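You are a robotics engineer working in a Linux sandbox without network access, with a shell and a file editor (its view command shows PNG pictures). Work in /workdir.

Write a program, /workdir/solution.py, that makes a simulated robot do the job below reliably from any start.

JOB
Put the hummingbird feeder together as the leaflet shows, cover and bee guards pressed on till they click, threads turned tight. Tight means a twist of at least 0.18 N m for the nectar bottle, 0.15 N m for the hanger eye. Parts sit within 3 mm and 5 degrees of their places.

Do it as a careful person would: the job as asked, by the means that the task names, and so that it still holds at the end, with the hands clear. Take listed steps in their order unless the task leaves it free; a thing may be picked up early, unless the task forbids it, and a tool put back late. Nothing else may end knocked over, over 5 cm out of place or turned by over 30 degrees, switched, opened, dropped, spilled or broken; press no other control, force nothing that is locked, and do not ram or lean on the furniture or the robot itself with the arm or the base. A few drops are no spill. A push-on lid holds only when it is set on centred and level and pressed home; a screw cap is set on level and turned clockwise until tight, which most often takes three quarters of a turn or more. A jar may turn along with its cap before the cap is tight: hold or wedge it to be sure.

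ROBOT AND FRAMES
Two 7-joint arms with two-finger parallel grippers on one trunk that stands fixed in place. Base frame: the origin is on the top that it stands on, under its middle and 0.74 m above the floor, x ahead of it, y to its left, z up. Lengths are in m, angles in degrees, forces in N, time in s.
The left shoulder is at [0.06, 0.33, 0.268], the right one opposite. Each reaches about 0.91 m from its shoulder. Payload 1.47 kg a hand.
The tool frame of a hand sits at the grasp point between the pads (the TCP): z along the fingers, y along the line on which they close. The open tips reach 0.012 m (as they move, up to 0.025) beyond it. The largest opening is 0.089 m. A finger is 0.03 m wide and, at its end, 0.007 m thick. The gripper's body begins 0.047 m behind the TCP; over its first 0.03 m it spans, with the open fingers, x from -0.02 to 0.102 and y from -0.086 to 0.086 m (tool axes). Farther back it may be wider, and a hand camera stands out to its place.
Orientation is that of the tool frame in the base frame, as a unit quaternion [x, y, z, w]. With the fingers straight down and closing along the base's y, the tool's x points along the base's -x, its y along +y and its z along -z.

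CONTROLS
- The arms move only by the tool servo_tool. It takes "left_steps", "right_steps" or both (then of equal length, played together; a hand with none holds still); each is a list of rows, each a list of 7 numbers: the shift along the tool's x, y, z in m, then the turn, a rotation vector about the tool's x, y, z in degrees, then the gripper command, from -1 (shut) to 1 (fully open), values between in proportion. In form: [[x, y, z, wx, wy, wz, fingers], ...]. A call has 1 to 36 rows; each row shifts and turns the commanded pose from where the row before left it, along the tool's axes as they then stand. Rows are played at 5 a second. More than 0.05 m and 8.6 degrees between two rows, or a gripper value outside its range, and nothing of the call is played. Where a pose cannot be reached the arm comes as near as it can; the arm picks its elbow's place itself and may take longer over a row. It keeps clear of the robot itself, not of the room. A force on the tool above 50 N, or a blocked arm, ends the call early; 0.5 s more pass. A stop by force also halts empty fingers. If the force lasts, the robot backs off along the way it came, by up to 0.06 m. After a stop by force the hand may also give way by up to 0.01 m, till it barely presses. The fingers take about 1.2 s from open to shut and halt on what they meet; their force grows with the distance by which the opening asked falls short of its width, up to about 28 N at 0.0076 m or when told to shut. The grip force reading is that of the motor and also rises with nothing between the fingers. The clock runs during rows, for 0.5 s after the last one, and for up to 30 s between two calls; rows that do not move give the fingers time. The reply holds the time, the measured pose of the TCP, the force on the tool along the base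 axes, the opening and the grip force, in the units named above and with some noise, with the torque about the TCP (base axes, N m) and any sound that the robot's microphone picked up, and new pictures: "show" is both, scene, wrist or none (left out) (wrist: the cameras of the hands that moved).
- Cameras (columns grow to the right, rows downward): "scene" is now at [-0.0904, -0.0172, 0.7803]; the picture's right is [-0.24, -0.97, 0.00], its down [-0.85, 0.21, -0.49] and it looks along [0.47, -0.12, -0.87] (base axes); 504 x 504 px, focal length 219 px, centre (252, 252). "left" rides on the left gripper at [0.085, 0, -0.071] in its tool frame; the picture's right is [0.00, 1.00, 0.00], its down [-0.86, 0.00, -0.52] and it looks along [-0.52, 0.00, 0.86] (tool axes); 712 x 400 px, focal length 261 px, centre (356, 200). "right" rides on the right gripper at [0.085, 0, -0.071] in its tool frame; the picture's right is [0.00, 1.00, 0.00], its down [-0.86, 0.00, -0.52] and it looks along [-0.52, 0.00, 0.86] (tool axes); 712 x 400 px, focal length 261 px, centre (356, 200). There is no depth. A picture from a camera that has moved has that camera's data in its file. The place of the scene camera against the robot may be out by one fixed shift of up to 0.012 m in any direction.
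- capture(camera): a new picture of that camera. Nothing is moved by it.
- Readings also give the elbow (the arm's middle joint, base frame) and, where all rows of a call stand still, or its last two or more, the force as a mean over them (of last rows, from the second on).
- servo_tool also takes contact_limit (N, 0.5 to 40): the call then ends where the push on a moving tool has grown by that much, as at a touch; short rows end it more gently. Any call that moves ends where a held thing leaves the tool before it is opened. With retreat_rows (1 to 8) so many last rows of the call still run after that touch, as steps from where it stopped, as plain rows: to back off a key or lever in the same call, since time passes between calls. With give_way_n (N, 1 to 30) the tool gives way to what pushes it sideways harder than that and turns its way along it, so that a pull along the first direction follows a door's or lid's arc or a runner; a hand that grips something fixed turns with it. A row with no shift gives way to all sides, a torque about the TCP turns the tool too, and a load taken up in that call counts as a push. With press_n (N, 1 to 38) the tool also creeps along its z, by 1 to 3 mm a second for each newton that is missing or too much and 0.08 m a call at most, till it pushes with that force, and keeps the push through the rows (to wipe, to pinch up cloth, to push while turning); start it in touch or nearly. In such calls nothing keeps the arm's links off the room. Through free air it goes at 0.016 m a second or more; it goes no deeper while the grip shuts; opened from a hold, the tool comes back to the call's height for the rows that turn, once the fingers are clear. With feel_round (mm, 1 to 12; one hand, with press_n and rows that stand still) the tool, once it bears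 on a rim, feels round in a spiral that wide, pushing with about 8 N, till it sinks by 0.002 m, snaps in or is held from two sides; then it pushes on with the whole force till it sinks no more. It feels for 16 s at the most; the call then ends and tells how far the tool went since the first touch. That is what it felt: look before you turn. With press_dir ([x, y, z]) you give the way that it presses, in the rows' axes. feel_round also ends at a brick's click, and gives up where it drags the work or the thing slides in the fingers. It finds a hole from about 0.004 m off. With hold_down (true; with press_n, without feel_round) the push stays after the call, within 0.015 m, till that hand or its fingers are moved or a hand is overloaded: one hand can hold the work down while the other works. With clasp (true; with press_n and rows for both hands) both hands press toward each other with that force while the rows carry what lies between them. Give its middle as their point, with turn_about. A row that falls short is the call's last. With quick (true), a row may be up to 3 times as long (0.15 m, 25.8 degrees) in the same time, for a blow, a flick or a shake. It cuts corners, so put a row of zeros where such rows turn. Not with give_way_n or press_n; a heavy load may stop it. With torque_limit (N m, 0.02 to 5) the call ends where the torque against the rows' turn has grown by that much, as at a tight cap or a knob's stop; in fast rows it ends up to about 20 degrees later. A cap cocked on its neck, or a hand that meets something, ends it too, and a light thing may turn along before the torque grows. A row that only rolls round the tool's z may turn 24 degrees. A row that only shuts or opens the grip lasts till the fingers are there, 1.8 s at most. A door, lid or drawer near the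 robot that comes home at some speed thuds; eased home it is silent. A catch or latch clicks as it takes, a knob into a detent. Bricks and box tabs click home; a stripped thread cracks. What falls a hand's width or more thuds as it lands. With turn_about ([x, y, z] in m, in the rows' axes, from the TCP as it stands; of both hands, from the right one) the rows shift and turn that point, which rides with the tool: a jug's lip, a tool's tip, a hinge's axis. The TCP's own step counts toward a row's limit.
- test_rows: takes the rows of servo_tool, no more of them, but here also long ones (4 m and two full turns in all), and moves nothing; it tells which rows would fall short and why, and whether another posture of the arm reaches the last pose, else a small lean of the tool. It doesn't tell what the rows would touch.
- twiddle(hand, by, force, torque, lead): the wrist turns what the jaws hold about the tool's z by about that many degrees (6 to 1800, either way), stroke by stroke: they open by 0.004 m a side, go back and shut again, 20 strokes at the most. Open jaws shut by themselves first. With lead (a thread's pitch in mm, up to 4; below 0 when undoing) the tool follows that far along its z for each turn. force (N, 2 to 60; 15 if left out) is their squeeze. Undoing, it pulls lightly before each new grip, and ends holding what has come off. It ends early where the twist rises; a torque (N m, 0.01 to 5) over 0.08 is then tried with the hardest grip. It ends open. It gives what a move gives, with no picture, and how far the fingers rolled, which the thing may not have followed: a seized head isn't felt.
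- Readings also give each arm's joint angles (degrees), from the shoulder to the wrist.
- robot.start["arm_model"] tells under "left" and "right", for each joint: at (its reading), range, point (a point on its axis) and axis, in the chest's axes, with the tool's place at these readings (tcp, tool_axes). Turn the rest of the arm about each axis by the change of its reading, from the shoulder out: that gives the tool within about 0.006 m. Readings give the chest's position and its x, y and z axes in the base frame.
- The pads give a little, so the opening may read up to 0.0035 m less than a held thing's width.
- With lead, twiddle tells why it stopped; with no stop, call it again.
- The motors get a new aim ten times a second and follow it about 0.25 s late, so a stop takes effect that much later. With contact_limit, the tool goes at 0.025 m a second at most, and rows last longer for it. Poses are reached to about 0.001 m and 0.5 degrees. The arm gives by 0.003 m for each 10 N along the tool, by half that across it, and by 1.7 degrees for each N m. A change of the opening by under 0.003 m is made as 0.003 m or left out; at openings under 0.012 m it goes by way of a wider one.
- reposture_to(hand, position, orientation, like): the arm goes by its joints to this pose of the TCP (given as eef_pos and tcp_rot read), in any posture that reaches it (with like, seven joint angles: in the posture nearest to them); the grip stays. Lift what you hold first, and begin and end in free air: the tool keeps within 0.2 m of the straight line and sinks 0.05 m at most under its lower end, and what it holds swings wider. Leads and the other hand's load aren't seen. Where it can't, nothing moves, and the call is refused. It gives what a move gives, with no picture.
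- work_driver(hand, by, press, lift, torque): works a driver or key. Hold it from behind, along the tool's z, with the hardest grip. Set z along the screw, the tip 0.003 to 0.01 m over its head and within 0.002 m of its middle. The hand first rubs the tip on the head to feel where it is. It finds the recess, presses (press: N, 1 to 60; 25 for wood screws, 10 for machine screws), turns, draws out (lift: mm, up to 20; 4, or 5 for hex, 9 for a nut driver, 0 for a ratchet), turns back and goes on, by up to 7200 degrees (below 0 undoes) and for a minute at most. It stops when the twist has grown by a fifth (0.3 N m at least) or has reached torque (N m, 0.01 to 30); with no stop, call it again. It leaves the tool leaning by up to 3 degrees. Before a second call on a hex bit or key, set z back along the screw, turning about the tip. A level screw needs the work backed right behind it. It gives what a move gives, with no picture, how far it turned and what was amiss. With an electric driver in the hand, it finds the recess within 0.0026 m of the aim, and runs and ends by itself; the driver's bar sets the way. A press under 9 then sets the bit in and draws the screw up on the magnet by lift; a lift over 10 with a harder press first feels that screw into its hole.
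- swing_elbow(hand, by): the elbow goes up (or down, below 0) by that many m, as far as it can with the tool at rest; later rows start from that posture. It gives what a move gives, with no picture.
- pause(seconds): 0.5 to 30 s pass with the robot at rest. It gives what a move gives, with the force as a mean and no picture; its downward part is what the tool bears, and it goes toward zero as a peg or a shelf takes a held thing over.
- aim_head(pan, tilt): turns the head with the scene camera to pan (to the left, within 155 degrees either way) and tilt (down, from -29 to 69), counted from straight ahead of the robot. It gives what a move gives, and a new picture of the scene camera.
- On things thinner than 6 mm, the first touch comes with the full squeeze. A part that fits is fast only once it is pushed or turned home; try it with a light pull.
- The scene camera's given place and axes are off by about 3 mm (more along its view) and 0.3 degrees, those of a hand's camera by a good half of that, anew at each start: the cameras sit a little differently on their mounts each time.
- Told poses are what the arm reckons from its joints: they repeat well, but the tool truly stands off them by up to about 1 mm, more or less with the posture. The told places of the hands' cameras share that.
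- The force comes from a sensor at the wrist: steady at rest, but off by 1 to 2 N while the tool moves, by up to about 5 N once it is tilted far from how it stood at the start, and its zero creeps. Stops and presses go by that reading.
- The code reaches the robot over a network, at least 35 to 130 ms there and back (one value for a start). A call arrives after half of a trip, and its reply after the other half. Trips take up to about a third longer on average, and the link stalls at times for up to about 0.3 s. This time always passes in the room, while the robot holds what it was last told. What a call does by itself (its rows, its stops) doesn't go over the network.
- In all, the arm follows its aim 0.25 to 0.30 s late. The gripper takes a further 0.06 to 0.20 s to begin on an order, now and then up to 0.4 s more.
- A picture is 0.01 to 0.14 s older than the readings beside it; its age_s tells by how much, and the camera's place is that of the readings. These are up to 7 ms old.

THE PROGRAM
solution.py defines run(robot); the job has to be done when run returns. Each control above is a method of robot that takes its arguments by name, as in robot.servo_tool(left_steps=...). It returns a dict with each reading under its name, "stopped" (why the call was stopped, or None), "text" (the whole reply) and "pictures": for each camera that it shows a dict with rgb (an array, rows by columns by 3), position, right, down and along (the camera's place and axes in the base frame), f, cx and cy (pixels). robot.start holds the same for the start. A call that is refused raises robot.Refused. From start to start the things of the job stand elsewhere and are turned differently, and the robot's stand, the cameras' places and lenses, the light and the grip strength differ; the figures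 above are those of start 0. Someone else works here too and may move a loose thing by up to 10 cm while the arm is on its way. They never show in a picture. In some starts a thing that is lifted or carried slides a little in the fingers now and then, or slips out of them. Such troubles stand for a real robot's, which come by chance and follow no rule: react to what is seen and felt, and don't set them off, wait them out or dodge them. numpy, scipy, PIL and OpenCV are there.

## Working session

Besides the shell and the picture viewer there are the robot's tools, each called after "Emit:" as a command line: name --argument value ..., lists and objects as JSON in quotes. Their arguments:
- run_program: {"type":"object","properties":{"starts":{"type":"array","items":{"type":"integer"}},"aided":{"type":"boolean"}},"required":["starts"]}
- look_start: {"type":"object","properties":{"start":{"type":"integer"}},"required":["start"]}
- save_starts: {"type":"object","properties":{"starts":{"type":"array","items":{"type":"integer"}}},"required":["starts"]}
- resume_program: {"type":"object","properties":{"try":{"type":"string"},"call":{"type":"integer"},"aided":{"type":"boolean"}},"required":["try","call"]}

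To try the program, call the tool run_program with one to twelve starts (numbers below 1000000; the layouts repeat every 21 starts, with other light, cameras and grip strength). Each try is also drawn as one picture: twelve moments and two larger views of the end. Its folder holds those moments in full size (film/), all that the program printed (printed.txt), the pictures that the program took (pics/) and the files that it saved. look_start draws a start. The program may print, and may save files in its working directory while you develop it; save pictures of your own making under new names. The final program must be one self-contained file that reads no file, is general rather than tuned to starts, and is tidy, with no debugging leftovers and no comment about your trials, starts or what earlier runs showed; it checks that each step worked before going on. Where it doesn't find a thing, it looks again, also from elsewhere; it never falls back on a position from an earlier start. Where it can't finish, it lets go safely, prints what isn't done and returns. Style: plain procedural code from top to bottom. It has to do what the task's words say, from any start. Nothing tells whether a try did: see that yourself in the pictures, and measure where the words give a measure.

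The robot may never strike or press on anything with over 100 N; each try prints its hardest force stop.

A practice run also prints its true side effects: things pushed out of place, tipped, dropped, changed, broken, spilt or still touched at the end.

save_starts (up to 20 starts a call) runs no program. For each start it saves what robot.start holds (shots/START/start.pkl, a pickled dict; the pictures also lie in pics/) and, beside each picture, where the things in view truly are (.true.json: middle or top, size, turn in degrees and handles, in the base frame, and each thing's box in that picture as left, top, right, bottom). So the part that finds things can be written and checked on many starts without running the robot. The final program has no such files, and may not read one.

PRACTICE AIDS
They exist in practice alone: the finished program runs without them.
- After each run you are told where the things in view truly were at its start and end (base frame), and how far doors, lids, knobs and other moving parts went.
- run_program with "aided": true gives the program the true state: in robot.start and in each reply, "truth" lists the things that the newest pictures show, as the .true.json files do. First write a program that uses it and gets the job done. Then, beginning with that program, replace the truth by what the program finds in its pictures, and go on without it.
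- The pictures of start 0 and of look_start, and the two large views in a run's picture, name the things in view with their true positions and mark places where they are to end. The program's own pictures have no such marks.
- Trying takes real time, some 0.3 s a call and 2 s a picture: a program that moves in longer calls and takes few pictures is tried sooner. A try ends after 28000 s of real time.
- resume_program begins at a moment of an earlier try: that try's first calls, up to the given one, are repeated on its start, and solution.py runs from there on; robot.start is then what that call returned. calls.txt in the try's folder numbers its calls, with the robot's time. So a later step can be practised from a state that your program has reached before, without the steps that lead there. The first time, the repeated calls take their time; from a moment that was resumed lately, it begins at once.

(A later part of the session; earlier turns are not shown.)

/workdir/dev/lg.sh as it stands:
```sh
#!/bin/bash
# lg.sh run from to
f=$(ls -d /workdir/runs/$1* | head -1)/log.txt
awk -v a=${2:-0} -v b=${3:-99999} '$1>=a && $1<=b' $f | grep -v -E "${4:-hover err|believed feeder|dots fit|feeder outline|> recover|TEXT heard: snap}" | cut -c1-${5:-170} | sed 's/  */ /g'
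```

Emit:
run_program --starts '[108,109,110,111,112,113,114,115,116,117,118,119]' --aided true

```text
start 108: the program ran to its end; ended at 256 s after 183 calls; force stops 0; side effects: none; picture: runs/023_start108/film.png
truly, at the start (base frame, m): perch ring middle [0.291, -0.127, 0.006], turned -160.0 degrees; feeder flower middle [-0.017, -0.201, 0.004], turned -123.0 degrees; feeder flower middle [0.055, -0.206, 0.004], turned 166.0 degrees; feeder flower middle [0.174, -0.238, 0.004], turned -11.0 degrees; feeder flower middle [0.129, -0.052, 0.004], turned -179.0 degrees; feeder flower middle [0.306, -0.346, 0.004], turned -160.0 degrees; ant moat middle [0.092, 0.057, 0.007], turned 51.0 degrees; feeder cover middle [0.474, -0.274, 0.018], turned -165.0 degrees; bee guard middle [0.604, -0.327, 0.007], turned -18.0 degrees; bee guard middle [0.621, -0.384, 0.007], turned -19.0 degrees; bee guard middle [0.513, -0.481, 0.007], turned 41.0 degrees; bee guard middle [0.346, -0.51, 0.007], turned -71.0 degrees; bee guard middle [0.407, -0.504, 0.007], turned -138.0 degrees; nectar bottle middle [0.697, -0.621, 0.026], turned -161.0 degrees; hanger eye middle [0.492, -0.742, 0.011], turned -78.0 degrees; leaflet middle [0.497, 0.057, 0.133], turned -39.0 degrees
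truly, at the end (base frame, m): feeder basin middle [0.244, -0.487, 0.017], turned -171.0 degrees; perch ring middle [0.291, -0.127, 0.006], turned -160.0 degrees; feeder flower middle [-0.017, -0.201, 0.004], turned -123.0 degrees; feeder flower middle [0.055, -0.206, 0.004], turned 166.0 degrees; feeder flower middle [0.174, -0.238, 0.004], turned -11.0 degrees; feeder flower middle [0.129, -0.052, 0.004], turned -179.0 degrees; feeder flower middle [0.306, -0.346, 0.004], turned -160.0 degrees; ant moat middle [0.092, 0.057, 0.007], turned 51.0 degrees; feeder cover middle [0.474, -0.274, 0.018], turned -165.0 degrees; bee guard middle [0.604, -0.327, 0.007], turned -18.0 degrees; bee guard middle [0.621, -0.384, 0.007], turned -19.0 degrees; bee guard middle [0.513, -0.481, 0.007], turned 41.0 degrees; bee guard middle [0.346, -0.51, 0.007], turned -71.0 degrees; bee guard middle [0.407, -0.504, 0.007], turned -138.0 degrees; nectar bottle middle [0.697, -0.621, 0.026], turned -161.0 degrees; hanger eye middle [0.492, -0.742, 0.011], turned -78.0 degrees
Setback: the grip on the basin is 6 mm wide.
Setback: the grip on the basin is 6 mm wide.
Setback: the grip on the basin is 6 mm wide.
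Setback: the grip on the basin is 6 mm wide.
Setback: the grip on the basin is 6 mm wide.
Setback: the grip on the basin is 6 mm wide.
Setback: the grip on the basin is 6 mm wide.
Setback: the grip on the basin is 6 mm wide.
Setback: the grip on the basin is 6 mm wide.
Setback: the grip on the basin is 6 mm wide.
Setback: the grip on the basin is 6 mm wide.
Setback: the grip on the basin is 6 mm wide.
Not done: ring, cover, flower, flower, flower, flower, flower, guard, guard, guard, guard, guard, bottle, moat, eye
t 256.3 calls 183 pics 36 cpu 35

start 109: the program ran to its end; ended at 922 s after 607 calls; force stops 0; side effects: none; picture: runs/023_start109/film.png
truly, at the start (base frame, m): feeder basin middle [0.32, -0.088, 0.017], turned 134.0 degrees; perch ring middle [0.427, -0.294, 0.006], turned -148.0 degrees; feeder flower middle [0.664, -0.266, 0.004], turned 24.0 degrees; feeder flower middle [0.567, -0.056, 0.004], turned -57.0 degrees; feeder flower middle [0.458, -0.108, 0.004], turned -86.0 degrees; feeder flower middle [0.726, -0.419, 0.004], turned 29.0 degrees; feeder flower middle [0.229, -0.022, 0.004], turned -10.0 degrees; ant moat middle [0.615, -0.177, 0.007], turned -89.0 degrees; feeder cover middle [0.138, -0.184, 0.018], turned 173.0 degrees; bee guard middle [0.533, -0.016, 0.007], turned 169.0 degrees; nectar bottle middle [-0.055, 0.245, 0.026], turned -154.0 degrees; hanger eye middle [0.263, 0.095, 0.011], turned -145.0 degrees; leaflet middle [0.288, -0.502, 0.133], turned 138.0 degrees
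truly, at the end (base frame, m): feeder basin middle [0.319, -0.089, 0.017], turned 125.0 degrees; perch ring middle [0.319, -0.089, 0.014], turned -78.0 degrees; feeder flower middle [0.342, -0.128, 0.042], turned 21.0 degrees; feeder flower middle [0.324, -0.043, 0.042], turned -122.0 degrees; feeder flower middle [0.277, -0.07, 0.042], turned -122.0 degrees; feeder flower middle [0.364, -0.079, 0.042], turned 39.0 degrees; feeder flower middle [0.288, -0.123, 0.042], turned 19.0 degrees; ant moat middle [0.319, -0.088, 0.18], turned -47.0 degrees; feeder cover middle [0.319, -0.089, 0.041], turned -150.0 degrees; bee guard middle [0.323, -0.043, 0.053], turned 146.0 degrees; bee guard middle [0.288, -0.123, 0.053], turned 23.0 degrees; bee guard middle [0.364, -0.079, 0.053], turned 164.0 degrees; bee guard middle [0.277, -0.07, 0.053], turned -66.0 degrees; nectar bottle middle [0.319, -0.089, 0.113], turned -150.0 degrees; hanger eye middle [0.319, -0.089, 0.204], turned -63.0 degrees
Setback: the right arm did not get through: None.
Setback: the right arm did not get through: None.
Setback: the right arm did not get through: None.
Setback: the right arm did not get through: None.
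Setback: the right arm did not get through: None.
Setback: the right arm did not get through: None.
The feeder is assembled.
t 922.2 calls 607 pics 72 cpu 46

start 110: the program ran to its end; ended at 919 s after 589 calls; force stops 0; side effects: none; picture: runs/023_start110/film.png
truly, at the start (base frame, m): feeder basin middle [0.56, -0.054, 0.017], turned -71.0 degrees; perch ring middle [0.508, -0.335, 0.006], turned 142.0 degrees; feeder flower middle [0.802, -0.264, 0.004], turned -55.0 degrees; feeder flower middle [0.787, -0.344, 0.004], turned -92.0 degrees; feeder flower middle [0.688, -0.388, 0.004], turned 16.0 degrees; feeder flower middle [0.584, -0.215, 0.004], turned 49.0 degrees; feeder flower middle [0.681, -0.203, 0.004], turned 102.0 degrees; ant moat middle [0.783, -0.488, 0.007], turned 17.0 degrees; feeder cover middle [0.3, 0.027, 0.018], turned 140.0 degrees; bee guard middle [0.467, 0.084, 0.007], turned -89.0 degrees; bee guard middle [0.254, 0.152, 0.007], turned 21.0 degrees; bee guard middle [0.403, 0.063, 0.007], turned 138.0 degrees; bee guard middle [0.306, 0.233, 0.007], turned 16.0 degrees; nectar bottle middle [0.373, -0.139, 0.026], turned 49.0 degrees; hanger eye middle [0.232, -0.153, 0.011], turned 93.0 degrees; leaflet middle [0.295, -0.525, 0.133], turned 148.0 degrees
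truly, at the end (base frame, m): feeder basin middle [0.566, -0.051, 0.017], turned -89.0 degrees; perch ring middle [0.566, -0.051, 0.014], turned 130.0 degrees; feeder flower middle [0.53, -0.08, 0.041], turned 174.0 degrees; feeder flower middle [0.611, -0.047, 0.041], turned -59.0 degrees; feeder flower middle [0.583, -0.093, 0.041], turned 18.0 degrees; feeder flower middle [0.525, -0.027, 0.041], turned 32.0 degrees; feeder flower middle [0.576, -0.006, 0.041], turned 86.0 degrees; ant moat middle [0.565, -0.05, 0.18], turned -173.0 degrees; feeder cover middle [0.565, -0.051, 0.04], turned 131.0 degrees; bee guard middle [0.53, -0.081, 0.052], turned -144.0 degrees; bee guard middle [0.583, -0.093, 0.052], turned -11.0 degrees; bee guard middle [0.575, -0.006, 0.052], turned 107.0 degrees; bee guard middle [0.526, -0.027, 0.052], turned -3.0 degrees; bee guard middle [0.611, -0.047, 0.052], turned -154.0 degrees; nectar bottle middle [0.565, -0.051, 0.113], turned -44.0 degrees; hanger eye middle [0.565, -0.051, 0.204], turned -167.0 degrees
The feeder is assembled.
t 919.1 calls 589 pics 71 cpu 34

start 111: the program ran to its end; ended at 964 s after 613 calls; force stops 0; side effects: none; picture: runs/023_start111/film.png
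truly, at the start (base frame, m): feeder basin middle [0.331, -0.176, 0.017], turned 123.0 degrees; perch ring middle [0.495, -0.322, 0.006], turned 135.0 degrees; feeder flower middle [0.499, -0.103, 0.004], turned 65.0 degrees; feeder flower middle [0.799, -0.394, 0.004], turned -22.0 degrees; feeder flower middle [0.599, -0.138, 0.004], turned -160.0 degrees; feeder flower middle [0.665, -0.206, 0.004], turned 40.0 degrees; feeder flower middle [0.696, -0.358, 0.004], turned -112.0 degrees; ant moat middle [0.617, -0.454, 0.007], turned 171.0 degrees; feeder cover middle [0.27, 0.062, 0.018], turned -44.0 degrees; bee guard middle [0.483, 0.017, 0.007], turned 80.0 degrees; nectar bottle middle [0.162, -0.121, 0.026], turned -130.0 degrees; hanger eye middle [0.094, 0.137, 0.011], turned -139.0 degrees; leaflet middle [0.352, -0.517, 0.133], turned 134.0 degrees
truly, at the end (base frame, m): feeder basin middle [0.332, -0.183, 0.017], turned 115.0 degrees; perch ring middle [0.332, -0.182, 0.014], turned 46.0 degrees; feeder flower middle [0.377, -0.189, 0.042], turned 146.0 degrees; feeder flower middle [0.291, -0.204, 0.042], turned -127.0 degrees; feeder flower middle [0.352, -0.141, 0.042], turned -141.0 degrees; feeder flower middle [0.339, -0.228, 0.042], turned 145.0 degrees; feeder flower middle [0.299, -0.151, 0.042], turned -73.0 degrees; ant moat middle [0.332, -0.183, 0.18], turned -166.0 degrees; feeder cover middle [0.332, -0.183, 0.041], turned -98.0 degrees; bee guard middle [0.291, -0.205, 0.053], turned -99.0 degrees; bee guard middle [0.299, -0.151, 0.053], turned -25.0 degrees; bee guard middle [0.352, -0.141, 0.053], turned 31.0 degrees; bee guard middle [0.377, -0.189, 0.053], turned -24.0 degrees; nectar bottle middle [0.332, -0.183, 0.113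], turned -174.0 degrees; hanger eye middle [0.332, -0.183, 0.204], turned 81.0 degrees; leaflet middle [0.352, -0.517, 0.133], turned 134.0 degrees
Setback: the grip on the cover is 0 mm wide.
The feeder is assembled.
t 964.0 calls 613 pics 76 cpu 49

start 112: the program ran to its end; ended at 850 s after 563 calls; force stops 0; side effects: none; picture: runs/023_start112/film.png
truly, at the start (base frame, m): feeder basin middle [0.33, -0.115, 0.017], turned 42.0 degrees; perch ring middle [0.477, -0.354, 0.006], turned -40.0 degrees; feeder flower middle [0.632, -0.22, 0.004], turned 71.0 degrees; feeder flower middle [0.692, -0.259, 0.004], turned -85.0 degrees; feeder flower middle [0.393, 0.004, 0.004], turned -80.0 degrees; feeder flower middle [0.353, 0.106, 0.004], turned 179.0 degrees; feeder flower middle [0.521, -0.138, 0.004], turned -47.0 degrees; ant moat middle [0.594, -0.454, 0.007], turned 104.0 degrees; feeder cover middle [0.118, -0.174, 0.018], turned 143.0 degrees; bee guard middle [0.406, -0.212, 0.007], turned 99.0 degrees; nectar bottle middle [0.282, 0.01, 0.026], turned 50.0 degrees; hanger eye middle [0.22, 0.1, 0.011], turned -13.0 degrees; leaflet middle [0.315, -0.556, 0.133], turned 139.0 degrees
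truly, at the end (base frame, m): feeder basin middle [0.334, -0.108, 0.017], turned 17.0 degrees; perch ring middle [0.335, -0.108, 0.014], turned 80.0 degrees; feeder flower middle [0.327, -0.063, 0.043], turned -31.0 degrees; feeder flower middle [0.313, -0.149, 0.043], turned -20.0 degrees; feeder flower middle [0.375, -0.087, 0.043], turned -87.0 degrees; feeder flower middle [0.288, -0.101, 0.043], turned 125.0 degrees; ant moat middle [0.334, -0.109, 0.181], turned 137.0 degrees; feeder cover middle [0.334, -0.108, 0.042], turned 153.0 degrees; bee guard middle [0.375, -0.087, 0.054], turned -9.0 degrees; bee guard middle [0.313, -0.149, 0.054], turned -49.0 degrees; bee guard middle [0.327, -0.063, 0.054], turned 90.0 degrees; bee guard middle [0.289, -0.101, 0.054], turned -173.0 degrees; nectar bottle middle [0.334, -0.108, 0.114], turned -176.0 degrees; hanger eye middle [0.334, -0.108, 0.205], turned 121.0 degrees
Setback: the bottle needs another grip.
Setback: the eye slipped.
The feeder is assembled.
t 850.0 calls 563 pics 69 cpu 41

start 113: the program ran to its end; ended at 1346 s after 1154 calls; force stops 0; side effects: none; picture: runs/023_start113/film.png
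truly, at the start (base frame, m): feeder basin middle [0.44, 0.153, 0.017], turned -171.0 degrees; perch ring middle [0.654, 0.11, 0.006], turned -105.0 degrees; feeder flower middle [0.626, 0.341, 0.004], turned -38.0 degrees; feeder flower middle [0.535, 0.265, 0.004], turned 117.0 degrees; feeder flower middle [0.738, 0.3, 0.004], turned -36.0 degrees; feeder flower middle [0.34, 0.357, 0.004], turned 114.0 degrees; ant moat middle [0.864, 0.29, 0.007], turned 93.0 degrees; feeder cover middle [0.232, 0.192, 0.018], turned -3.0 degrees; bee guard middle [0.412, 0.261, 0.007], turned 141.0 degrees; bee guard middle [0.335, 0.304, 0.007], turned -169.0 degrees; nectar bottle middle [0.168, 0.009, 0.026], turned 6.0 degrees; hanger eye middle [0.294, -0.033, 0.011], turned -126.0 degrees; leaflet middle [0.579, -0.209, 0.133], turned 166.0 degrees
truly, at the end (base frame, m): feeder basin middle [0.439, 0.151, 0.017], turned -173.0 degrees; perch ring middle [0.439, 0.151, 0.014], turned 28.0 degrees; feeder flower middle [0.481, 0.131, 0.042], turned -84.0 degrees; feeder flower middle [0.271, 0.165, 0.014], turned -79.0 degrees; feeder flower middle [0.394, 0.143, 0.042], turned 70.0 degrees; feeder flower middle [0.417, 0.191, 0.042], turned -146.0 degrees; feeder flower middle [0.432, 0.106, 0.042], turned 129.0 degrees; ant moat middle [0.864, 0.29, 0.007], turned 93.0 degrees; feeder cover middle [0.439, 0.151, 0.041], turned -43.0 degrees; bee guard middle [0.412, 0.261, 0.007], turned 141.0 degrees; bee guard middle [0.255, 0.365, 0.007], turned 97.0 degrees; bee guard middle [0.149, 0.088, 0.007], turned -116.0 degrees; bee guard middle [0.335, 0.304, 0.007], turned -169.0 degrees; bee guard middle [0.093, -0.002, 0.007], turned -135.0 degrees; nectar bottle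 middle [0.168, 0.009, 0.026], turned 6.0 degrees; hanger eye middle [0.294, -0.033, 0.011], turned -126.0 degrees
Setback: the flower slipped.
Setback: the flower slipped.
Setback: the flower is nowhere to be seen.
Setback: the flower is nowhere to be seen.
Setback: the flower is nowhere to be seen.
Setback: the flower is nowhere to be seen.
Setback: the flower is nowhere to be seen.
Setback: the flower is nowhere to be seen.
Setback: the flower is nowhere to be seen.
Setback: the flower is nowhere to be seen.
Setback: the flower is nowhere to be seen.
Setback: the flower is nowhere to be seen.
Setback: the flower is nowhere to be seen.
Setback: the flower is nowhere to be seen.
Not done: flower, guard, guard, guard, guard, guard, bottle, moat, eye
t 1346.0 calls 1154 pics 419 cpu 75

start 114: the program ran to its end; ended at 839 s after 570 calls; force stops 0; side effects: none; picture: runs/023_start114/film.png
truly, at the start (base frame, m): feeder basin middle [0.411, 0.197, 0.017], turned 24.0 degrees; perch ring middle [0.62, 0.078, 0.006], turned 178.0 degrees; feeder flower middle [0.758, 0.119, 0.004], turned 118.0 degrees; feeder flower middle [0.757, 0.055, 0.004], turned -177.0 degrees; feeder flower middle [0.705, 0.339, 0.004], turned -175.0 degrees; feeder flower middle [0.247, 0.354, 0.004], turned 171.0 degrees; feeder flower middle [0.49, 0.342, 0.004], turned 153.0 degrees; ant moat middle [0.692, 0.227, 0.007], turned 110.0 degrees; feeder cover middle [0.305, -0.075, 0.018], turned 4.0 degrees; bee guard middle [0.236, 0.149, 0.007], turned 60.0 degrees; nectar bottle middle [0.012, 0.205, 0.026], turned 143.0 degrees; hanger eye middle [0.105, -0.03, 0.011], turned 140.0 degrees; leaflet middle [0.661, -0.165, 0.133], turned 171.0 degrees
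truly, at the end (base frame, m): feeder basin middle [0.42, 0.201, 0.017], turned -3.0 degrees; perch ring middle [0.42, 0.201, 0.014], turned -164.0 degrees; feeder flower middle [0.429, 0.245, 0.043], turned 89.0 degrees; feeder flower middle [0.466, 0.206, 0.043], turned 23.0 degrees; feeder flower middle [0.379, 0.223, 0.043], turned 171.0 degrees; feeder flower middle [0.439, 0.159, 0.043], turned 98.0 degrees; ant moat middle [0.42, 0.201, 0.181], turned 67.0 degrees; feeder cover middle [0.42, 0.201, 0.042], turned -11.0 degrees; bee guard middle [0.466, 0.206, 0.054], turned 30.0 degrees; bee guard middle [0.44, 0.159, 0.054], turned 169.0 degrees; bee guard middle [0.38, 0.223, 0.054], turned -99.0 degrees; bee guard middle [0.428, 0.246, 0.054], turned 152.0 degrees; nectar bottle middle [0.42, 0.201, 0.115], turned 36.0 degrees; hanger eye middle [0.42, 0.201, 0.205], turned 45.0 degrees
The feeder is assembled.
t 838.6 calls 570 pics 69 cpu 35

start 115: the program ran to its end; ended at 1595 s after 1012 calls; force stops 0; side effects: none; picture: runs/023_start115/film.png
truly, at the start (base frame, m): feeder basin middle [0.309, 0.127, 0.017], turned 174.0 degrees; perch ring middle [0.519, 0.132, 0.006], turned -178.0 degrees; feeder flower middle [0.598, 0.267, 0.004], turned 131.0 degrees; feeder flower middle [0.786, 0.217, 0.004], turned 38.0 degrees; feeder flower middle [0.426, 0.348, 0.004], turned 28.0 degrees; feeder flower middle [0.36, 0.247, 0.004], turned 88.0 degrees; feeder flower middle [0.758, 0.285, 0.004], turned 8.0 degrees; ant moat middle [0.669, 0.072, 0.007], turned -91.0 degrees; feeder cover middle [-0.11, 0.262, 0.018], turned -48.0 degrees; bee guard middle [0.278, 0.368, 0.007], turned 83.0 degrees; bee guard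 middle [0.267, 0.266, 0.007], turned -120.0 degrees; nectar bottle middle [-0.177, 0.059, 0.026], turned 90.0 degrees; hanger eye middle [0.151, 0.19, 0.011], turned -64.0 degrees; leaflet middle [0.497, -0.129, 0.133], turned 176.0 degrees
truly, at the end (base frame, m): feeder basin middle [0.311, 0.124, 0.017], turned 168.0 degrees; perch ring middle [0.312, 0.124, 0.014], turned 167.0 degrees; feeder flower middle [0.267, 0.135, 0.042], turned -109.0 degrees; feeder flower middle [0.341, 0.089, 0.042], turned -109.0 degrees; feeder flower middle [0.354, 0.141, 0.042], turned 45.0 degrees; feeder flower middle [0.308, 0.17, 0.042], turned -109.0 degrees; ant moat middle [0.312, 0.123, 0.18], turned -62.0 degrees; feeder cover middle [0.311, 0.124, 0.041], turned 148.0 degrees; bee guard middle [0.267, 0.135, 0.053], turned -140.0 degrees; bee guard middle [0.354, 0.141, 0.053], turned -134.0 degrees; bee guard middle [0.341, 0.089, 0.053], turned -159.0 degrees; bee guard middle [0.308, 0.17, 0.053], turned 153.0 degrees; nectar bottle middle [0.311, 0.124, 0.113], turned 72.0 degrees; hanger eye middle [0.475, 0.199, 0.027], turned 96.0 degrees; leaflet middle [0.497, -0.129, 0.133], turned 176.0 degrees
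Setback: the left arm did not get through: None.
Setback: no free way for the right arm.
Setback: no free way for the right arm.
Setback: no free way for the right arm.
Setback: no free way for the right arm.
Setback: the right arm did not get through: None.
Setback: the right arm did not get through: None.
Setback: no free way for the right arm.
Setback: the feeder cannot be made out.
Setback: the feeder cannot be made out.
Setback: the feeder cannot be made out.
Setback: the feeder cannot be made out.
Setback: the feeder cannot be made out.
Setback: the feeder cannot be made out.
Setback: the feeder cannot be made out.
Setback: the feeder cannot be made out.
Setback: the feeder cannot be made out.
Setback: the feeder cannot be made out.
Setback: the feeder cannot be made out.
Setback: the feeder cannot be made out.
Not done: eye
t 1595.3 calls 1012 pics 187 cpu 166

start 116: the program ran to its end; ended at 807 s after 524 calls; force stops 0; side effects: none; picture: runs/023_start116/film.png
truly, at the start (base frame, m): feeder basin middle [0.476, -0.186, 0.017], turned -19.0 degrees; perch ring middle [0.277, -0.114, 0.006], turned 5.0 degrees; feeder flower middle [0.309, -0.32, 0.004], turned 78.0 degrees; feeder flower middle [0.359, -0.38, 0.004], turned -50.0 degrees; feeder flower middle [0.448, -0.34, 0.004], turned -39.0 degrees; feeder flower middle [0.44, -0.062, 0.004], turned -50.0 degrees; feeder flower middle [0.204, -0.253, 0.004], turned 83.0 degrees; ant moat middle [0.077, -0.192, 0.007], turned -2.0 degrees; feeder cover middle [0.698, -0.036, 0.018], turned 99.0 degrees; bee guard middle [0.714, -0.241, 0.007], turned 80.0 degrees; bee guard middle [0.545, -0.362, 0.007], turned 94.0 degrees; bee guard middle [0.574, -0.064, 0.007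], turned -162.0 degrees; bee guard middle [0.746, -0.144, 0.007], turned 91.0 degrees; bee guard middle [0.496, -0.343, 0.007], turned -31.0 degrees; nectar bottle middle [0.871, -0.058, 0.026], turned 78.0 degrees; hanger eye middle [0.619, -0.294, 0.011], turned -24.0 degrees
truly, at the end (base frame, m): feeder basin middle [0.478, -0.185, 0.017], turned -39.0 degrees; perch ring middle [0.478, -0.185, 0.014], turned -58.0 degrees; feeder flower middle [0.513, -0.215, 0.042], turned 113.0 degrees; feeder flower middle [0.46, -0.227, 0.042], turned -29.0 degrees; feeder flower middle [0.432, -0.181, 0.042], turned -18.0 degrees; feeder flower middle [0.518, -0.161, 0.042], turned -94.0 degrees; feeder flower middle [0.468, -0.14, 0.042], turned -29.0 degrees; ant moat middle [0.479, -0.185, 0.18], turned -11.0 degrees; feeder cover middle [0.478, -0.185, 0.041], turned 85.0 degrees; bee guard middle [0.518, -0.161, 0.053], turned 88.0 degrees; bee guard middle [0.468, -0.14, 0.053], turned 53.0 degrees; bee guard middle [0.46, -0.227, 0.053], turned 157.0 degrees; bee guard middle [0.432, -0.181, 0.053], turned 74.0 degrees; bee guard middle [0.513, -0.215, 0.053], turned -37.0 degrees; nectar bottle middle [0.478, -0.185, 0.113], turned 81.0 degrees; hanger eye middle [0.478, -0.185, 0.204], turned 79.0 degrees
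The feeder is assembled.
t 807.4 calls 524 pics 63 cpu 28

start 117: the program ran to its end; ended at 1053 s after 688 calls; force stops 0; side effects: none; picture: runs/023_start117/film.png
truly, at the start (base frame, m): feeder basin middle [0.217, 0.192, 0.017], turned 179.0 degrees; perch ring middle [0.238, -0.035, 0.006], turned 179.0 degrees; feeder flower middle [0.399, -0.022, 0.004], turned 11.0 degrees; feeder flower middle [0.031, -0.147, 0.004], turned 162.0 degrees; feeder flower middle [0.206, -0.217, 0.004], turned 83.0 degrees; feeder flower middle [0.379, 0.079, 0.004], turned -122.0 degrees; feeder flower middle [0.089, 0.17, 0.004], turned 13.0 degrees; ant moat middle [0.345, -0.295, 0.007], turned 48.0 degrees; feeder cover middle [0.24, 0.373, 0.018], turned 66.0 degrees; bee guard middle [0.402, 0.15, 0.007], turned 158.0 degrees; bee guard middle [0.368, 0.452, 0.007], turned -119.0 degrees; nectar bottle middle [0.279, 0.525, 0.026], turned -163.0 degrees; hanger eye middle [0.397, 0.279, 0.011], turned -68.0 degrees
truly, at the end (base frame, m): feeder basin middle [0.221, 0.19, 0.017], turned 155.0 degrees; perch ring middle [0.221, 0.191, 0.014], turned 151.0 degrees; feeder flower middle [0.191, 0.155, 0.043], turned 41.0 degrees; feeder flower middle [0.245, 0.151, 0.043], turned 104.0 degrees; feeder flower middle [0.265, 0.202, 0.043], turned 167.0 degrees; feeder flower middle [0.224, 0.237, 0.043], turned -106.0 degrees; feeder flower middle [0.178, 0.207, 0.043], turned -37.0 degrees; ant moat middle [0.221, 0.19, 0.181], turned -125.0 degrees; feeder cover middle [0.22, 0.19, 0.042], turned 140.0 degrees; bee guard middle [0.178, 0.207, 0.054], turned 148.0 degrees; bee guard middle [0.191, 0.155, 0.054], turned -158.0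 degrees; bee guard middle [0.265, 0.201, 0.054], turned 75.0 degrees; bee guard middle [0.223, 0.236, 0.054], turned 134.0 degrees; bee guard middle [0.245, 0.151, 0.054], turned 100.0 degrees; nectar bottle middle [0.22, 0.19, 0.114], turned 63.0 degrees; hanger eye middle [0.22, 0.19, 0.205], turned 144.0 degrees
Setback: the grip on the moat is 0 mm wide.
Setback: the moat slid in the fingers.
Setback: the eye needs another grip.
Setback: the eye slipped.
The feeder is assembled.
t 1053.0 calls 688 pics 81 cpu 50

start 118: the program ran to its end; ended at 896 s after 602 calls; force stops 0; side effects: none; picture: runs/023_start118/film.png
truly, at the start (base frame, m): feeder basin middle [0.394, -0.079, 0.017], turned -135.0 degrees; perch ring middle [0.522, -0.23, 0.006], turned -147.0 degrees; feeder flower middle [0.529, 0.039, 0.004], turned -86.0 degrees; feeder flower middle [0.702, -0.335, 0.004], turned -5.0 degrees; feeder flower middle [0.479, -0.018, 0.004], turned -27.0 degrees; feeder flower middle [0.731, -0.234, 0.004], turned 82.0 degrees; feeder flower middle [0.375, 0.118, 0.004], turned -131.0 degrees; ant moat middle [0.57, -0.421, 0.007], turned -160.0 degrees; feeder cover middle [0.128, -0.186, 0.018], turned 169.0 degrees; bee guard middle [0.318, 0.166, 0.007], turned -126.0 degrees; bee guard middle [0.275, 0.19, 0.007], turned 68.0 degrees; bee guard middle [0.444, 0.139, 0.007], turned 140.0 degrees; nectar bottle middle [0.252, 0.011, 0.026], turned -12.0 degrees; hanger eye middle [0.093, 0.05, 0.011], turned -27.0 degrees
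truly, at the end (base frame, m): feeder basin middle [0.393, -0.078, 0.017], turned -169.0 degrees; perch ring middle [0.393, -0.079, 0.014], turned -70.0 degrees; feeder flower middle [0.394, -0.033, 0.041], turned 180.0 degrees; feeder flower middle [0.349, -0.063, 0.041], turned 36.0 degrees; feeder flower middle [0.363, -0.115, 0.041], turned -177.0 degrees; feeder flower middle [0.436, -0.067, 0.041], turned 110.0 degrees; feeder flower middle [0.417, -0.117, 0.041], turned 113.0 degrees; ant moat middle [0.392, -0.078, 0.18], turned -124.0 degrees; feeder cover middle [0.392, -0.079, 0.04], turned 142.0 degrees; bee guard middle [0.417, -0.117, 0.052], turned -170.0 degrees; bee guard middle [0.436, -0.066, 0.052], turned -20.0 degrees; bee guard middle [0.363, -0.115, 0.052], turned 72.0 degrees; bee guard middle [0.349, -0.063, 0.052], turned 132.0 degrees; bee guard middle [0.394, -0.033, 0.052], turned -178.0 degrees; nectar bottle middle [0.392, -0.079, 0.113], turned 53.0 degrees; hanger eye middle [0.392, -0.079, 0.204], turned -43.0 degrees
Setback: the fingers came down on something at the ring.
Setback: the fingers came down on something at the flower.
Setback: the flower needs another grip.
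Setback: no place to set the bottle down.
The feeder is assembled.
t 896.0 calls 602 pics 74 cpu 51

start 119: the program ran to its end; ended at 320 s after 201 calls; force stops 0; side effects: none; picture: runs/023_start119/film.png
truly, at the start (base frame, m): feeder basin middle [0.403, -0.203, 0.017], turned -141.0 degrees; perch ring middle [0.569, -0.3, 0.006], turned -44.0 degrees; feeder flower middle [0.63, -0.475, 0.004], turned -162.0 degrees; feeder flower middle [0.598, -0.121, 0.004], turned 19.0 degrees; feeder flower middle [0.461, -0.075, 0.004], turned -94.0 degrees; feeder flower middle [0.671, -0.416, 0.004], turned 112.0 degrees; feeder flower middle [0.707, -0.344, 0.004], turned -99.0 degrees; ant moat middle [0.685, -0.165, 0.007], turned 50.0 degrees; feeder cover middle [0.248, -0.124, 0.018], turned -139.0 degrees; bee guard middle [0.514, -0.163, 0.007], turned -121.0 degrees; bee guard middle [0.381, 0.192, 0.007], turned 22.0 degrees; bee guard middle [0.656, -0.064, 0.007], turned -48.0 degrees; bee guard middle [0.299, 0.121, 0.007], turned -140.0 degrees; nectar bottle middle [0.171, 0.057, 0.026], turned 115.0 degrees; hanger eye middle [0.493, 0.064, 0.011], turned 23.0 degrees; leaflet middle [0.389, -0.526, 0.133], turned 135.0 degrees
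truly, at the end (base frame, m): feeder basin middle [0.406, -0.204, 0.017], turned -142.0 degrees; perch ring middle [0.406, -0.204, 0.014], turned 53.0 degrees; feeder flower middle [0.37, -0.231, 0.042], turned -137.0 degrees; feeder flower middle [0.404, -0.247, 0.05], turned 81.0 degrees; feeder flower middle [0.421, -0.16, 0.042], turned -119.0 degrees; feeder flower middle [0.452, -0.204, 0.042], turned 155.0 degrees; feeder flower middle [0.37, -0.176, 0.042], turned -46.0 degrees; ant moat middle [0.685, -0.165, 0.007], turned 50.0 degrees; feeder cover middle [0.406, -0.204, 0.041], turned -162.0 degrees; bee guard middle [0.514, -0.163, 0.007], turned -121.0 degrees; bee guard middle [0.236, 0.198, 0.007], turned -163.0 degrees; bee guard middle [0.381, 0.192, 0.007], turned 22.0 degrees; bee guard middle [0.656, -0.064, 0.007], turned -48.0 degrees; bee guard middle [0.299, 0.121, 0.007], turned -140.0 degrees; nectar bottle middle [0.171, 0.057, 0.026], turned 115.0 degrees; hanger eye middle [0.493, 0.064, 0.011], turned 23.0 degrees
Setback: the grip on the flower is 0 mm wide.
Setback: the flower slid in the fingers.
Setback: no place to set the flower down.
Setback: no place to set the flower down.
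Setback: no place to set the flower down.
Setback: no place to set the flower down.
Setback: no place to set the flower down.
Setback: no place to set the flower down.
Setback: no place to set the flower down.
Setback: no place to set the flower down.
Setback: no place to set the flower down.
Setback: no place to set the flower down.
Setback: no place to set the flower down.
Setback: no place to set the flower down.
Setback: no place to set the flower down.
Not done: flower, guard, guard, guard, guard, guard, bottle, moat, eye
t 320.1 calls 201 pics 36 cpu 35
```

```bash
cd /workdir; dev/lg.sh 023_start108 0 110 | head -30; echo ------; dev/lg.sh 023_start119 270 330 | head -30; echo -----; grep -n -E "NEW|SETBACK|WIDTH|STOP|STRAYED|REFUSED|TEXT .*short" runs/023_start1{09,11,12,13,17,18}/log.txt | grep -v nowhere | cut -c14-200 | sed 's/\/log.txt//' | head -70
```

```text
 14.4 c10 p6 > follow left 1 [42.,-14.5,0.,91.6,0.,102.9,-130.]
 19.2 c13 p7 > follow left 1 [42.,-14.5,0.,91.6,0.,102.9,-20.]
 23.1 c16 p8 > follow left 1 [42.,-14.5,0.,91.6,0.,102.9,90.]
 27.0 c19 p9 > follow right 1 [-28.,-14.5,0.,91.6,0.,102.9,130.]
 29.4 c22 p10 > follow right 1 [-28.,-14.5,0.,91.6,0.,102.9,20.]
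 33.2 c25 p11 > follow right 1 [-28.,-14.5,0.,91.6,0.,102.9,-90.]
 38.3 c29 p13 > mount ring ========= ((co 47 -27) (bo 63 -64) (gu 35 -51) (gu 41 -50) (ey 52 -74) (gu 51 -48) (gu 60 -33) (gu 62 -38) (fl 31 -35) (mo 9 6) (fl 5 -21) (fl
 38.3 c29 p13 > shift basin
 38.3 c29 p13 > pick_up basin [0.21,-0.46] right lean -18 cost 0.484 [-38.9,-27.7,6.1,152.9,-2.2,72.,-15.]
 46.6 c30 p13 > follow right 1 [-38.9,-27.7,6.1,152.9,-2.2,72.,-15.]
 49.7 c33 p14 examine basin (([213.6,-460.7] 0.937 1) ([213.6,-460.7] 0.937 1))
 55.8 c36 p14 gripped basin w 6.5 tcp [202.8,-518.8,39.5] F 27.4
 57.0 c37 p14 SETBACK the grip on the basin is 6 mm wide
 61.7 c42 p15 > mount ring ========= ((co 47 -27) (bo 63 -64) (gu 35 -51) (gu 41 -50) (ey 52 -74) (gu 51 -48) (gu 60 -33) (gu 62 -38) (mo 9 6) (fl 5 -21) (fl -2 -20) (fl
 61.7 c42 p15 > shift basin
 61.7 c42 p15 > pick_up basin [0.22,-0.46] right lean 0 cost 0.511 [-42.1,-56.6,0.4,169.5,0.4,67.1,-96.]
 64.5 c43 p15 > follow right 1 [-42.1,-56.6,0.4,169.5,0.4,67.1,-96.]
 67.6 c46 p16 examine basin (([216.5,-462.8] 1 1) ([216.5,-462.8] 1 1))
 74.0 c49 p16 gripped basin w 5.7 tcp [263.4,-497.,36.9] F 26.8
 75.2 c50 p16 SETBACK the grip on the basin is 6 mm wide
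 79.9 c55 p17 > mount ring ========= ((co 47 -27) (bo 63 -64) (ey 52 -74) (gu 51 -48) (gu 60 -33) (gu 62 -38) (mo 9 6) (fl 5 -21) (fl -2 -20) (fl 13 -5) (ri 29 -13) (fl 
 79.9 c55 p17 > shift basin
 79.9 c55 p17 > pick_up basin [0.22,-0.46] right lean -18 cost 0.481 [-45.5,-25.5,0.5,151.3,3.1,72.,7.5]
 83.0 c56 p17 > follow right 1 [-45.5,-25.5,0.5,151.3,3.1,72.,7.5]
 86.6 c59 p18 examine basin (([217.6,-464.2] 0.988 1) ([217.6,-464.2] 0.988 1))
 92.9 c62 p18 gripped basin w 6.5 tcp [269.7,-436.,39.7] F 27.4
 94.1 c63 p18 SETBACK the grip on the basin is 6 mm wide
 98.8 c68 p18 NEW basin [221.,-465.,17.] tilt 0
 98.8 c68 p19 > mount ring ========= ((co 47 -27) (bo 63 -64) (ey 52 -74) (gu 51 -48) (gu 60 -33) (gu 62 -38) (mo 9 6) (fl 5 -21) (fl -2 -20) (fl 13 -5) (ri 29 -13) (fl 
 98.8 c68 p19 > shift basin
------
 270.7 c181 p33 SETBACK the grip on the flower is 0 mm wide
 276.2 c186 p33 NEW flower [570.,-52.,4.] tilt 0
 276.2 c186 p34 > mount flower ========= 
 276.2 c186 p34 > pick_up flower [0.57,-0.05] right lean 0 cost 0.152 [27.9,25.5,1.6,106.5,-0.9,48.,12.]
 277.4 c187 p34 > follow right 1 [27.9,25.5,1.6,106.5,-0.9,48.,12.]
 279.3 c190 p35 examine flower (([569.3,-51.2] 0.642 0.917) ([569.3,-51.2] 0.645 0.917))
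 285.0 c193 p35 gripped flower w 28.8 tcp [569.2,-51.,25.9] F 27.9
 287.4 c195 p35 > put_on flower right
 287.4 c195 p35 > follow right 1 [10.9,-13.9,2.5,148.2,0.8,45.9,-76.5]
 290.6 c198 p36 true-believed load (tool axes) [-0.65,1.57,-0.] tilt 0
 290.6 c198 p36 slide flower -11.5 0.471 0.338
 290.6 c198 p36 SETBACK the flower slid in the fingers
 290.6 c198 p36 > set_down (right) True
 290.6 c198 p36 SETBACK no place to set the flower down
 290.6 c198 p36 > set_down (right) True
 290.6 c198 p36 SETBACK no place to set the flower down
 290.6 c198 p36 > set_down (right) True
 290.6 c198 p36 SETBACK no place to set the flower down
 290.6 c198 p36 > set_down (right) True
 290.6 c198 p36 SETBACK no place to set the flower down
 290.6 c198 p36 > set_down (right) True
 290.6 c198 p36 SETBACK no place to set the flower down
 290.6 c198 p36 > set_down (right) True
 290.6 c198 p36 SETBACK no place to set the flower down
 290.6 c198 p36 > set_down (right) True
 290.6 c198 p36 SETBACK no place to set the flower down
 290.6 c198 p36 > set_down (right) True
 290.6 c198 p36 SETBACK no place to set the flower down
 290.6 c198 p36 > set_down (right) True
 290.6 c198 p36 SETBACK no place to set the flower down
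-----
t109:161: 431.7 c273 p43 NEW guard [474.,-201.,7.] tilt 0
t109:198: 508.3 c323 p49 REFUSED [36.4,-14.1,-1.,148.6,-0.4,45.7,102.] [77.9,35.6,-1.2,89.7,0.8,54.7,4.5]
t109:199: 510.2 c325 p49 REFUSED [55.9,10.9,0.3,118.9,-0.1,50.4,53.4] [77.9,35.6,-1.2,89.7,0.8,54.7,4.5]
t109:200: 511.7 c327 p49 REFUSED [66.2,23.4,0.3,104.1,0.2,52.7,28.9] [77.9,35.6,-1.2,89.7,0.8,54.7,4.5]
t109:201: 511.7 c328 p49 TEXT right hand out of reach, approached as far as the arm can: row 7 (row 7: the arm would meet the robot's body; short by 0.008 m and 2.0 degrees)
t109:202: 513.9 c328 p49 SETBACK the right arm did not get through: None
t109:207: 517.2 c333 p50 REFUSED [69.8,34.8,8.1,91.1,-5.5,54.3,9.9] [78.1,35.7,-1.3,89.6,0.9,54.7,4.5]
t109:208: 517.2 c334 p50 REFUSED [69.8,34.8,8.1,91.1,-5.5,54.3,9.9] [73.9,35.2,3.4,90.3,-2.3,54.5,7.2]
t109:209: 517.2 c335 p50 REFUSED [69.8,34.8,8.1,91.1,-5.5,54.3,9.9] [71.9,35.,5.7,90.7,-3.9,54.4,8.6]
t109:210: 519.5 c336 p50 STRAYED right [32.9,54.8,62.6,87.7,-50.9,69.2,34.6]
t109:212: 521.0 c338 p50 REFUSED [50.2,43.7,36.,83.,-29.8,63.3,22.1] [78.1,35.7,-1.3,89.6,0.9,54.7,4.5]
t109:213: 521.0 c339 p50 REFUSED [50.2,43.7,36.,83.,-29.8,63.3,22.1] [64.1,39.7,17.3,86.3,-14.4,59.,13.3]
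t109:214: 521.0 c340 p50 REFUSED [50.2,43.7,36.,83.,-29.8,63.3,22.1] [57.2,41.7,26.7,84.6,-22.1,61.2,17.7]
t109:215: 521.0 c341 p50 TEXT right hand out of reach, approached as far as the arm can: row 1 (row 1: the arm would meet the robot's body; short by 0.01 m and 1.0 degrees)
t109:216: 522.4 c341 p50 SETBACK the right arm did not get through: None
t109:221: 525.7 c346 p51 REFUSED [50.4,44.1,36.2,83.6,-29.7,63.5,22.] [69.1,38.4,10.7,87.7,-9.,57.6,10.2]
t109:222: 525.7 c347 p51 REFUSED [50.4,44.1,36.2,83.6,-29.7,63.5,22.] [59.8,41.3,23.5,85.6,-19.3,60.5,16.1]
t109:223: 525.7 c348 p51 REFUSED [50.4,44.1,36.2,83.6,-29.7,63.5,22.] [55.1,42.7,29.8,84.6,-24.5,62.,19.]
t109:224: 525.7 c349 p51 TEXT right hand out of reach, approached as far as the arm can: row 1 (row 1: the arm would meet the robot's body; short by 0.013 m and 2.0 degrees)
t109:225: 527.0 c349 p51 SETBACK the right arm did not get through: None
t109:231: 532.9 c357 p53 TEXT right hand out of reach, approached as far as the arm can: row 1 (row 1: the arm would meet the robot's body; short by 0.011 m and 0.0 degrees)
t109:232: 534.5 c357 p53 SETBACK the right arm did not get through: None
t109:237: 539.9 c363 p54 REFUSED [75.8,37.9,1.1,82.1,-0.5,60.,-13.] [78.1,35.8,-1.3,89.5,0.9,54.8,4.5]
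t109:238: 539.9 c364 p54 REFUSED [75.8,37.9,1.1,82.1,-0.5,60.,-13.] [77.,36.8,-0.1,85.8,0.2,57.4,-4.2]
t109:239: 539.9 c365 p54 REFUSED [75.8,37.9,1.1,82.1,-0.5,60.,-13.] [76.4,37.4,0.5,83.9,-0.1,58.7,-8.6]
t109:240: 539.9 c366 p54 TEXT right hand out of reach, approached as far as the arm can: row 1 (row 1: the arm would meet the other arm; short by 0.006 m and 3.0 degrees)
t109:241: 541.4 c366 p54 SETBACK the right arm did not get through: None
t109:246: 544.6 c371 p55 REFUSED [76.,37.7,0.9,82.6,-0.4,59.6,-12.1] [78.1,35.8,-1.3,89.5,0.9,54.8,4.5]
t109:247: 544.6 c372 p55 REFUSED [76.,37.7,0.9,82.6,-0.4,59.6,-12.1] [77.1,36.7,-0.2,86.,0.3,57.2,-3.8]
t109:248: 544.6 c373 p55 REFUSED [76.,37.7,0.9,82.6,-0.4,59.6,-12.1] [76.5,37.2,0.3,84.3,-0.1,58.4,-8.]
t109:249: 544.6 c374 p55 TEXT right hand out of reach, approached as far as the arm can: row 1 (row 1: the arm would meet the other arm; short by 0.007 m and 4.0 degrees)
t109:250: 545.9 c374 p55 SETBACK the right arm did not get through: None
t109:255: 550.9 c380 p56 REFUSED [74.7,39.3,1.9,81.2,-1.1,59.7,26.] [78.7,41.7,0.7,79.4,-0.5,58.8,97.5]
t109:256: 552.6 c382 p56 REFUSED [77.3,40.5,0.4,80.3,-0.1,59.2,61.2] [78.7,41.7,0.7,79.4,-0.5,58.8,97.5]
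t109:257: 554.0 c384 p56 REFUSED [77.7,41.1,0.9,79.9,-0.5,59.,79.3] [78.7,41.7,0.7,79.4,-0.5,58.8,97.5]
t109:258: 554.0 c385 p56 TEXT right hand out of reach, approached as far as the arm can: row 4 (row 4: the arm would meet the other arm; short by 0.002 m and 4.0 degrees)
t109:284: 646.4 c440 p61 NEW bottle [473.,-199.,76.] tilt 0
t109:328: 807.4 c536 p69 NEW eye [475.,-199.,27.] tilt 0
t111:27: 102.0 c63 p18 SETBACK the grip on the cover is 0 mm wide
t111:29: 105.4 c67 p18 NEW cover [227.,145.,18.] tilt 0
t111:125: 332.2 c214 p38 NEW flower [476.,-302.,4.] tilt 0
t111:177: 443.4 c284 p48 NEW guard [474.,-300.,7.] tilt 0
t111:258: 611.6 c394 p62 REFUSED [44.,27.6,3.3,121.8,-113.8,-48.3,42.4] [38.8,36.3,12.3,100.9,-61.2,-11.2,62.5]
t111:262: 636.5 c410 p63 REFUSED [134.9,-20.4,4.4,132.,1.8,68.5,57.9] [95.3,-44.6,29.4,131.3,1.1,151.6,86.8]
t111:263: 638.6 c412 p63 REFUSED [111.2,-33.3,19.8,131.7,2.3,110.1,70.6] [95.3,-44.6,29.4,131.3,1.1,151.6,86.8]
t111:264: 639.9 c414 p63 REFUSED [104.6,-38.9,23.6,131.6,1.6,130.8,79.6] [95.3,-44.6,29.4,131.3,1.1,151.6,86.8]
t111:265: 646.1 c419 p63 NEW bottle [475.,-301.,76.] tilt 0
t111:306: 784.5 c501 p70 REFUSED [52.6,24.,3.7,130.1,-101.8,-42.1,37.9] [72.6,13.1,-13.9,129.5,-56.7,16.5,88.4]
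t111:311: 815.0 c519 p71 NEW basin [331.,-183.,17.] tilt 0
t111:312: 815.0 c519 p71 NEW eye [253.,-2.,11.] tilt 90
t111:320: 850.9 c541 p73 NEW eye [474.,-301.,27.] tilt 0
t112:27:  98.9 c65 p18 WIDTH servo_tool 6.4 48.4
t112:74: 194.0 c132 p26 NEW bottle [214.,-53.,26.] tilt 90
t112:227: 497.2 c338 p53 SETBACK the bottle needs another grip
t112:240: 551.4 c373 p56 NEW bottle [451.,-275.,76.] tilt 0
t112:280: 686.7 c456 p63 STOP servo_tool stopped in row 2 (left hand): the held thing left the tool; the commanded pose is now the measured one
t112:281: 686.7 c456 p63 WIDTH servo_tool 21.3 0
t112:282: 688.4 c457 p63 SETBACK the eye slipped
t112:295: 735.7 c491 p66 NEW eye [451.,-276.,27.] tilt 0
t112:317: 848.9 c562 p68 NEW basin [334.,-108.,17.] tilt 0
t113:94: 242.6 c162 p30 STOP reposture_to stopped (left hand): the held thing left the tool; the commanded pose is now the measured one
t113:95: 242.6 c162 p30 WIDTH reposture_to 27.7 0
t113:96: 247.2 c163 p30 SETBACK the flower slipped
t113:98: 250.0 c166 p30 NEW flower [262.,166.,4.] tilt 0
t113:107: 264.7 c177 p32 STOP reposture_to stopped (right hand): the held thing left the tool; the commanded pose is now the measured one
t113:108: 264.7 c177 p32 WIDTH reposture_to 28.1 0
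t113:109: 266.9 c178 p32 SETBACK the flower slipped
t113:111: 269.8 c181 p32 NEW flower [271.,165.,14.] tilt 90
t117:16:  63.1 c45 p15 NEW leaflet [-169.,-21.,133.] tilt 0
t117:31: 101.1 c66 p18 WIDTH reposture_to 48.7 47.9
```

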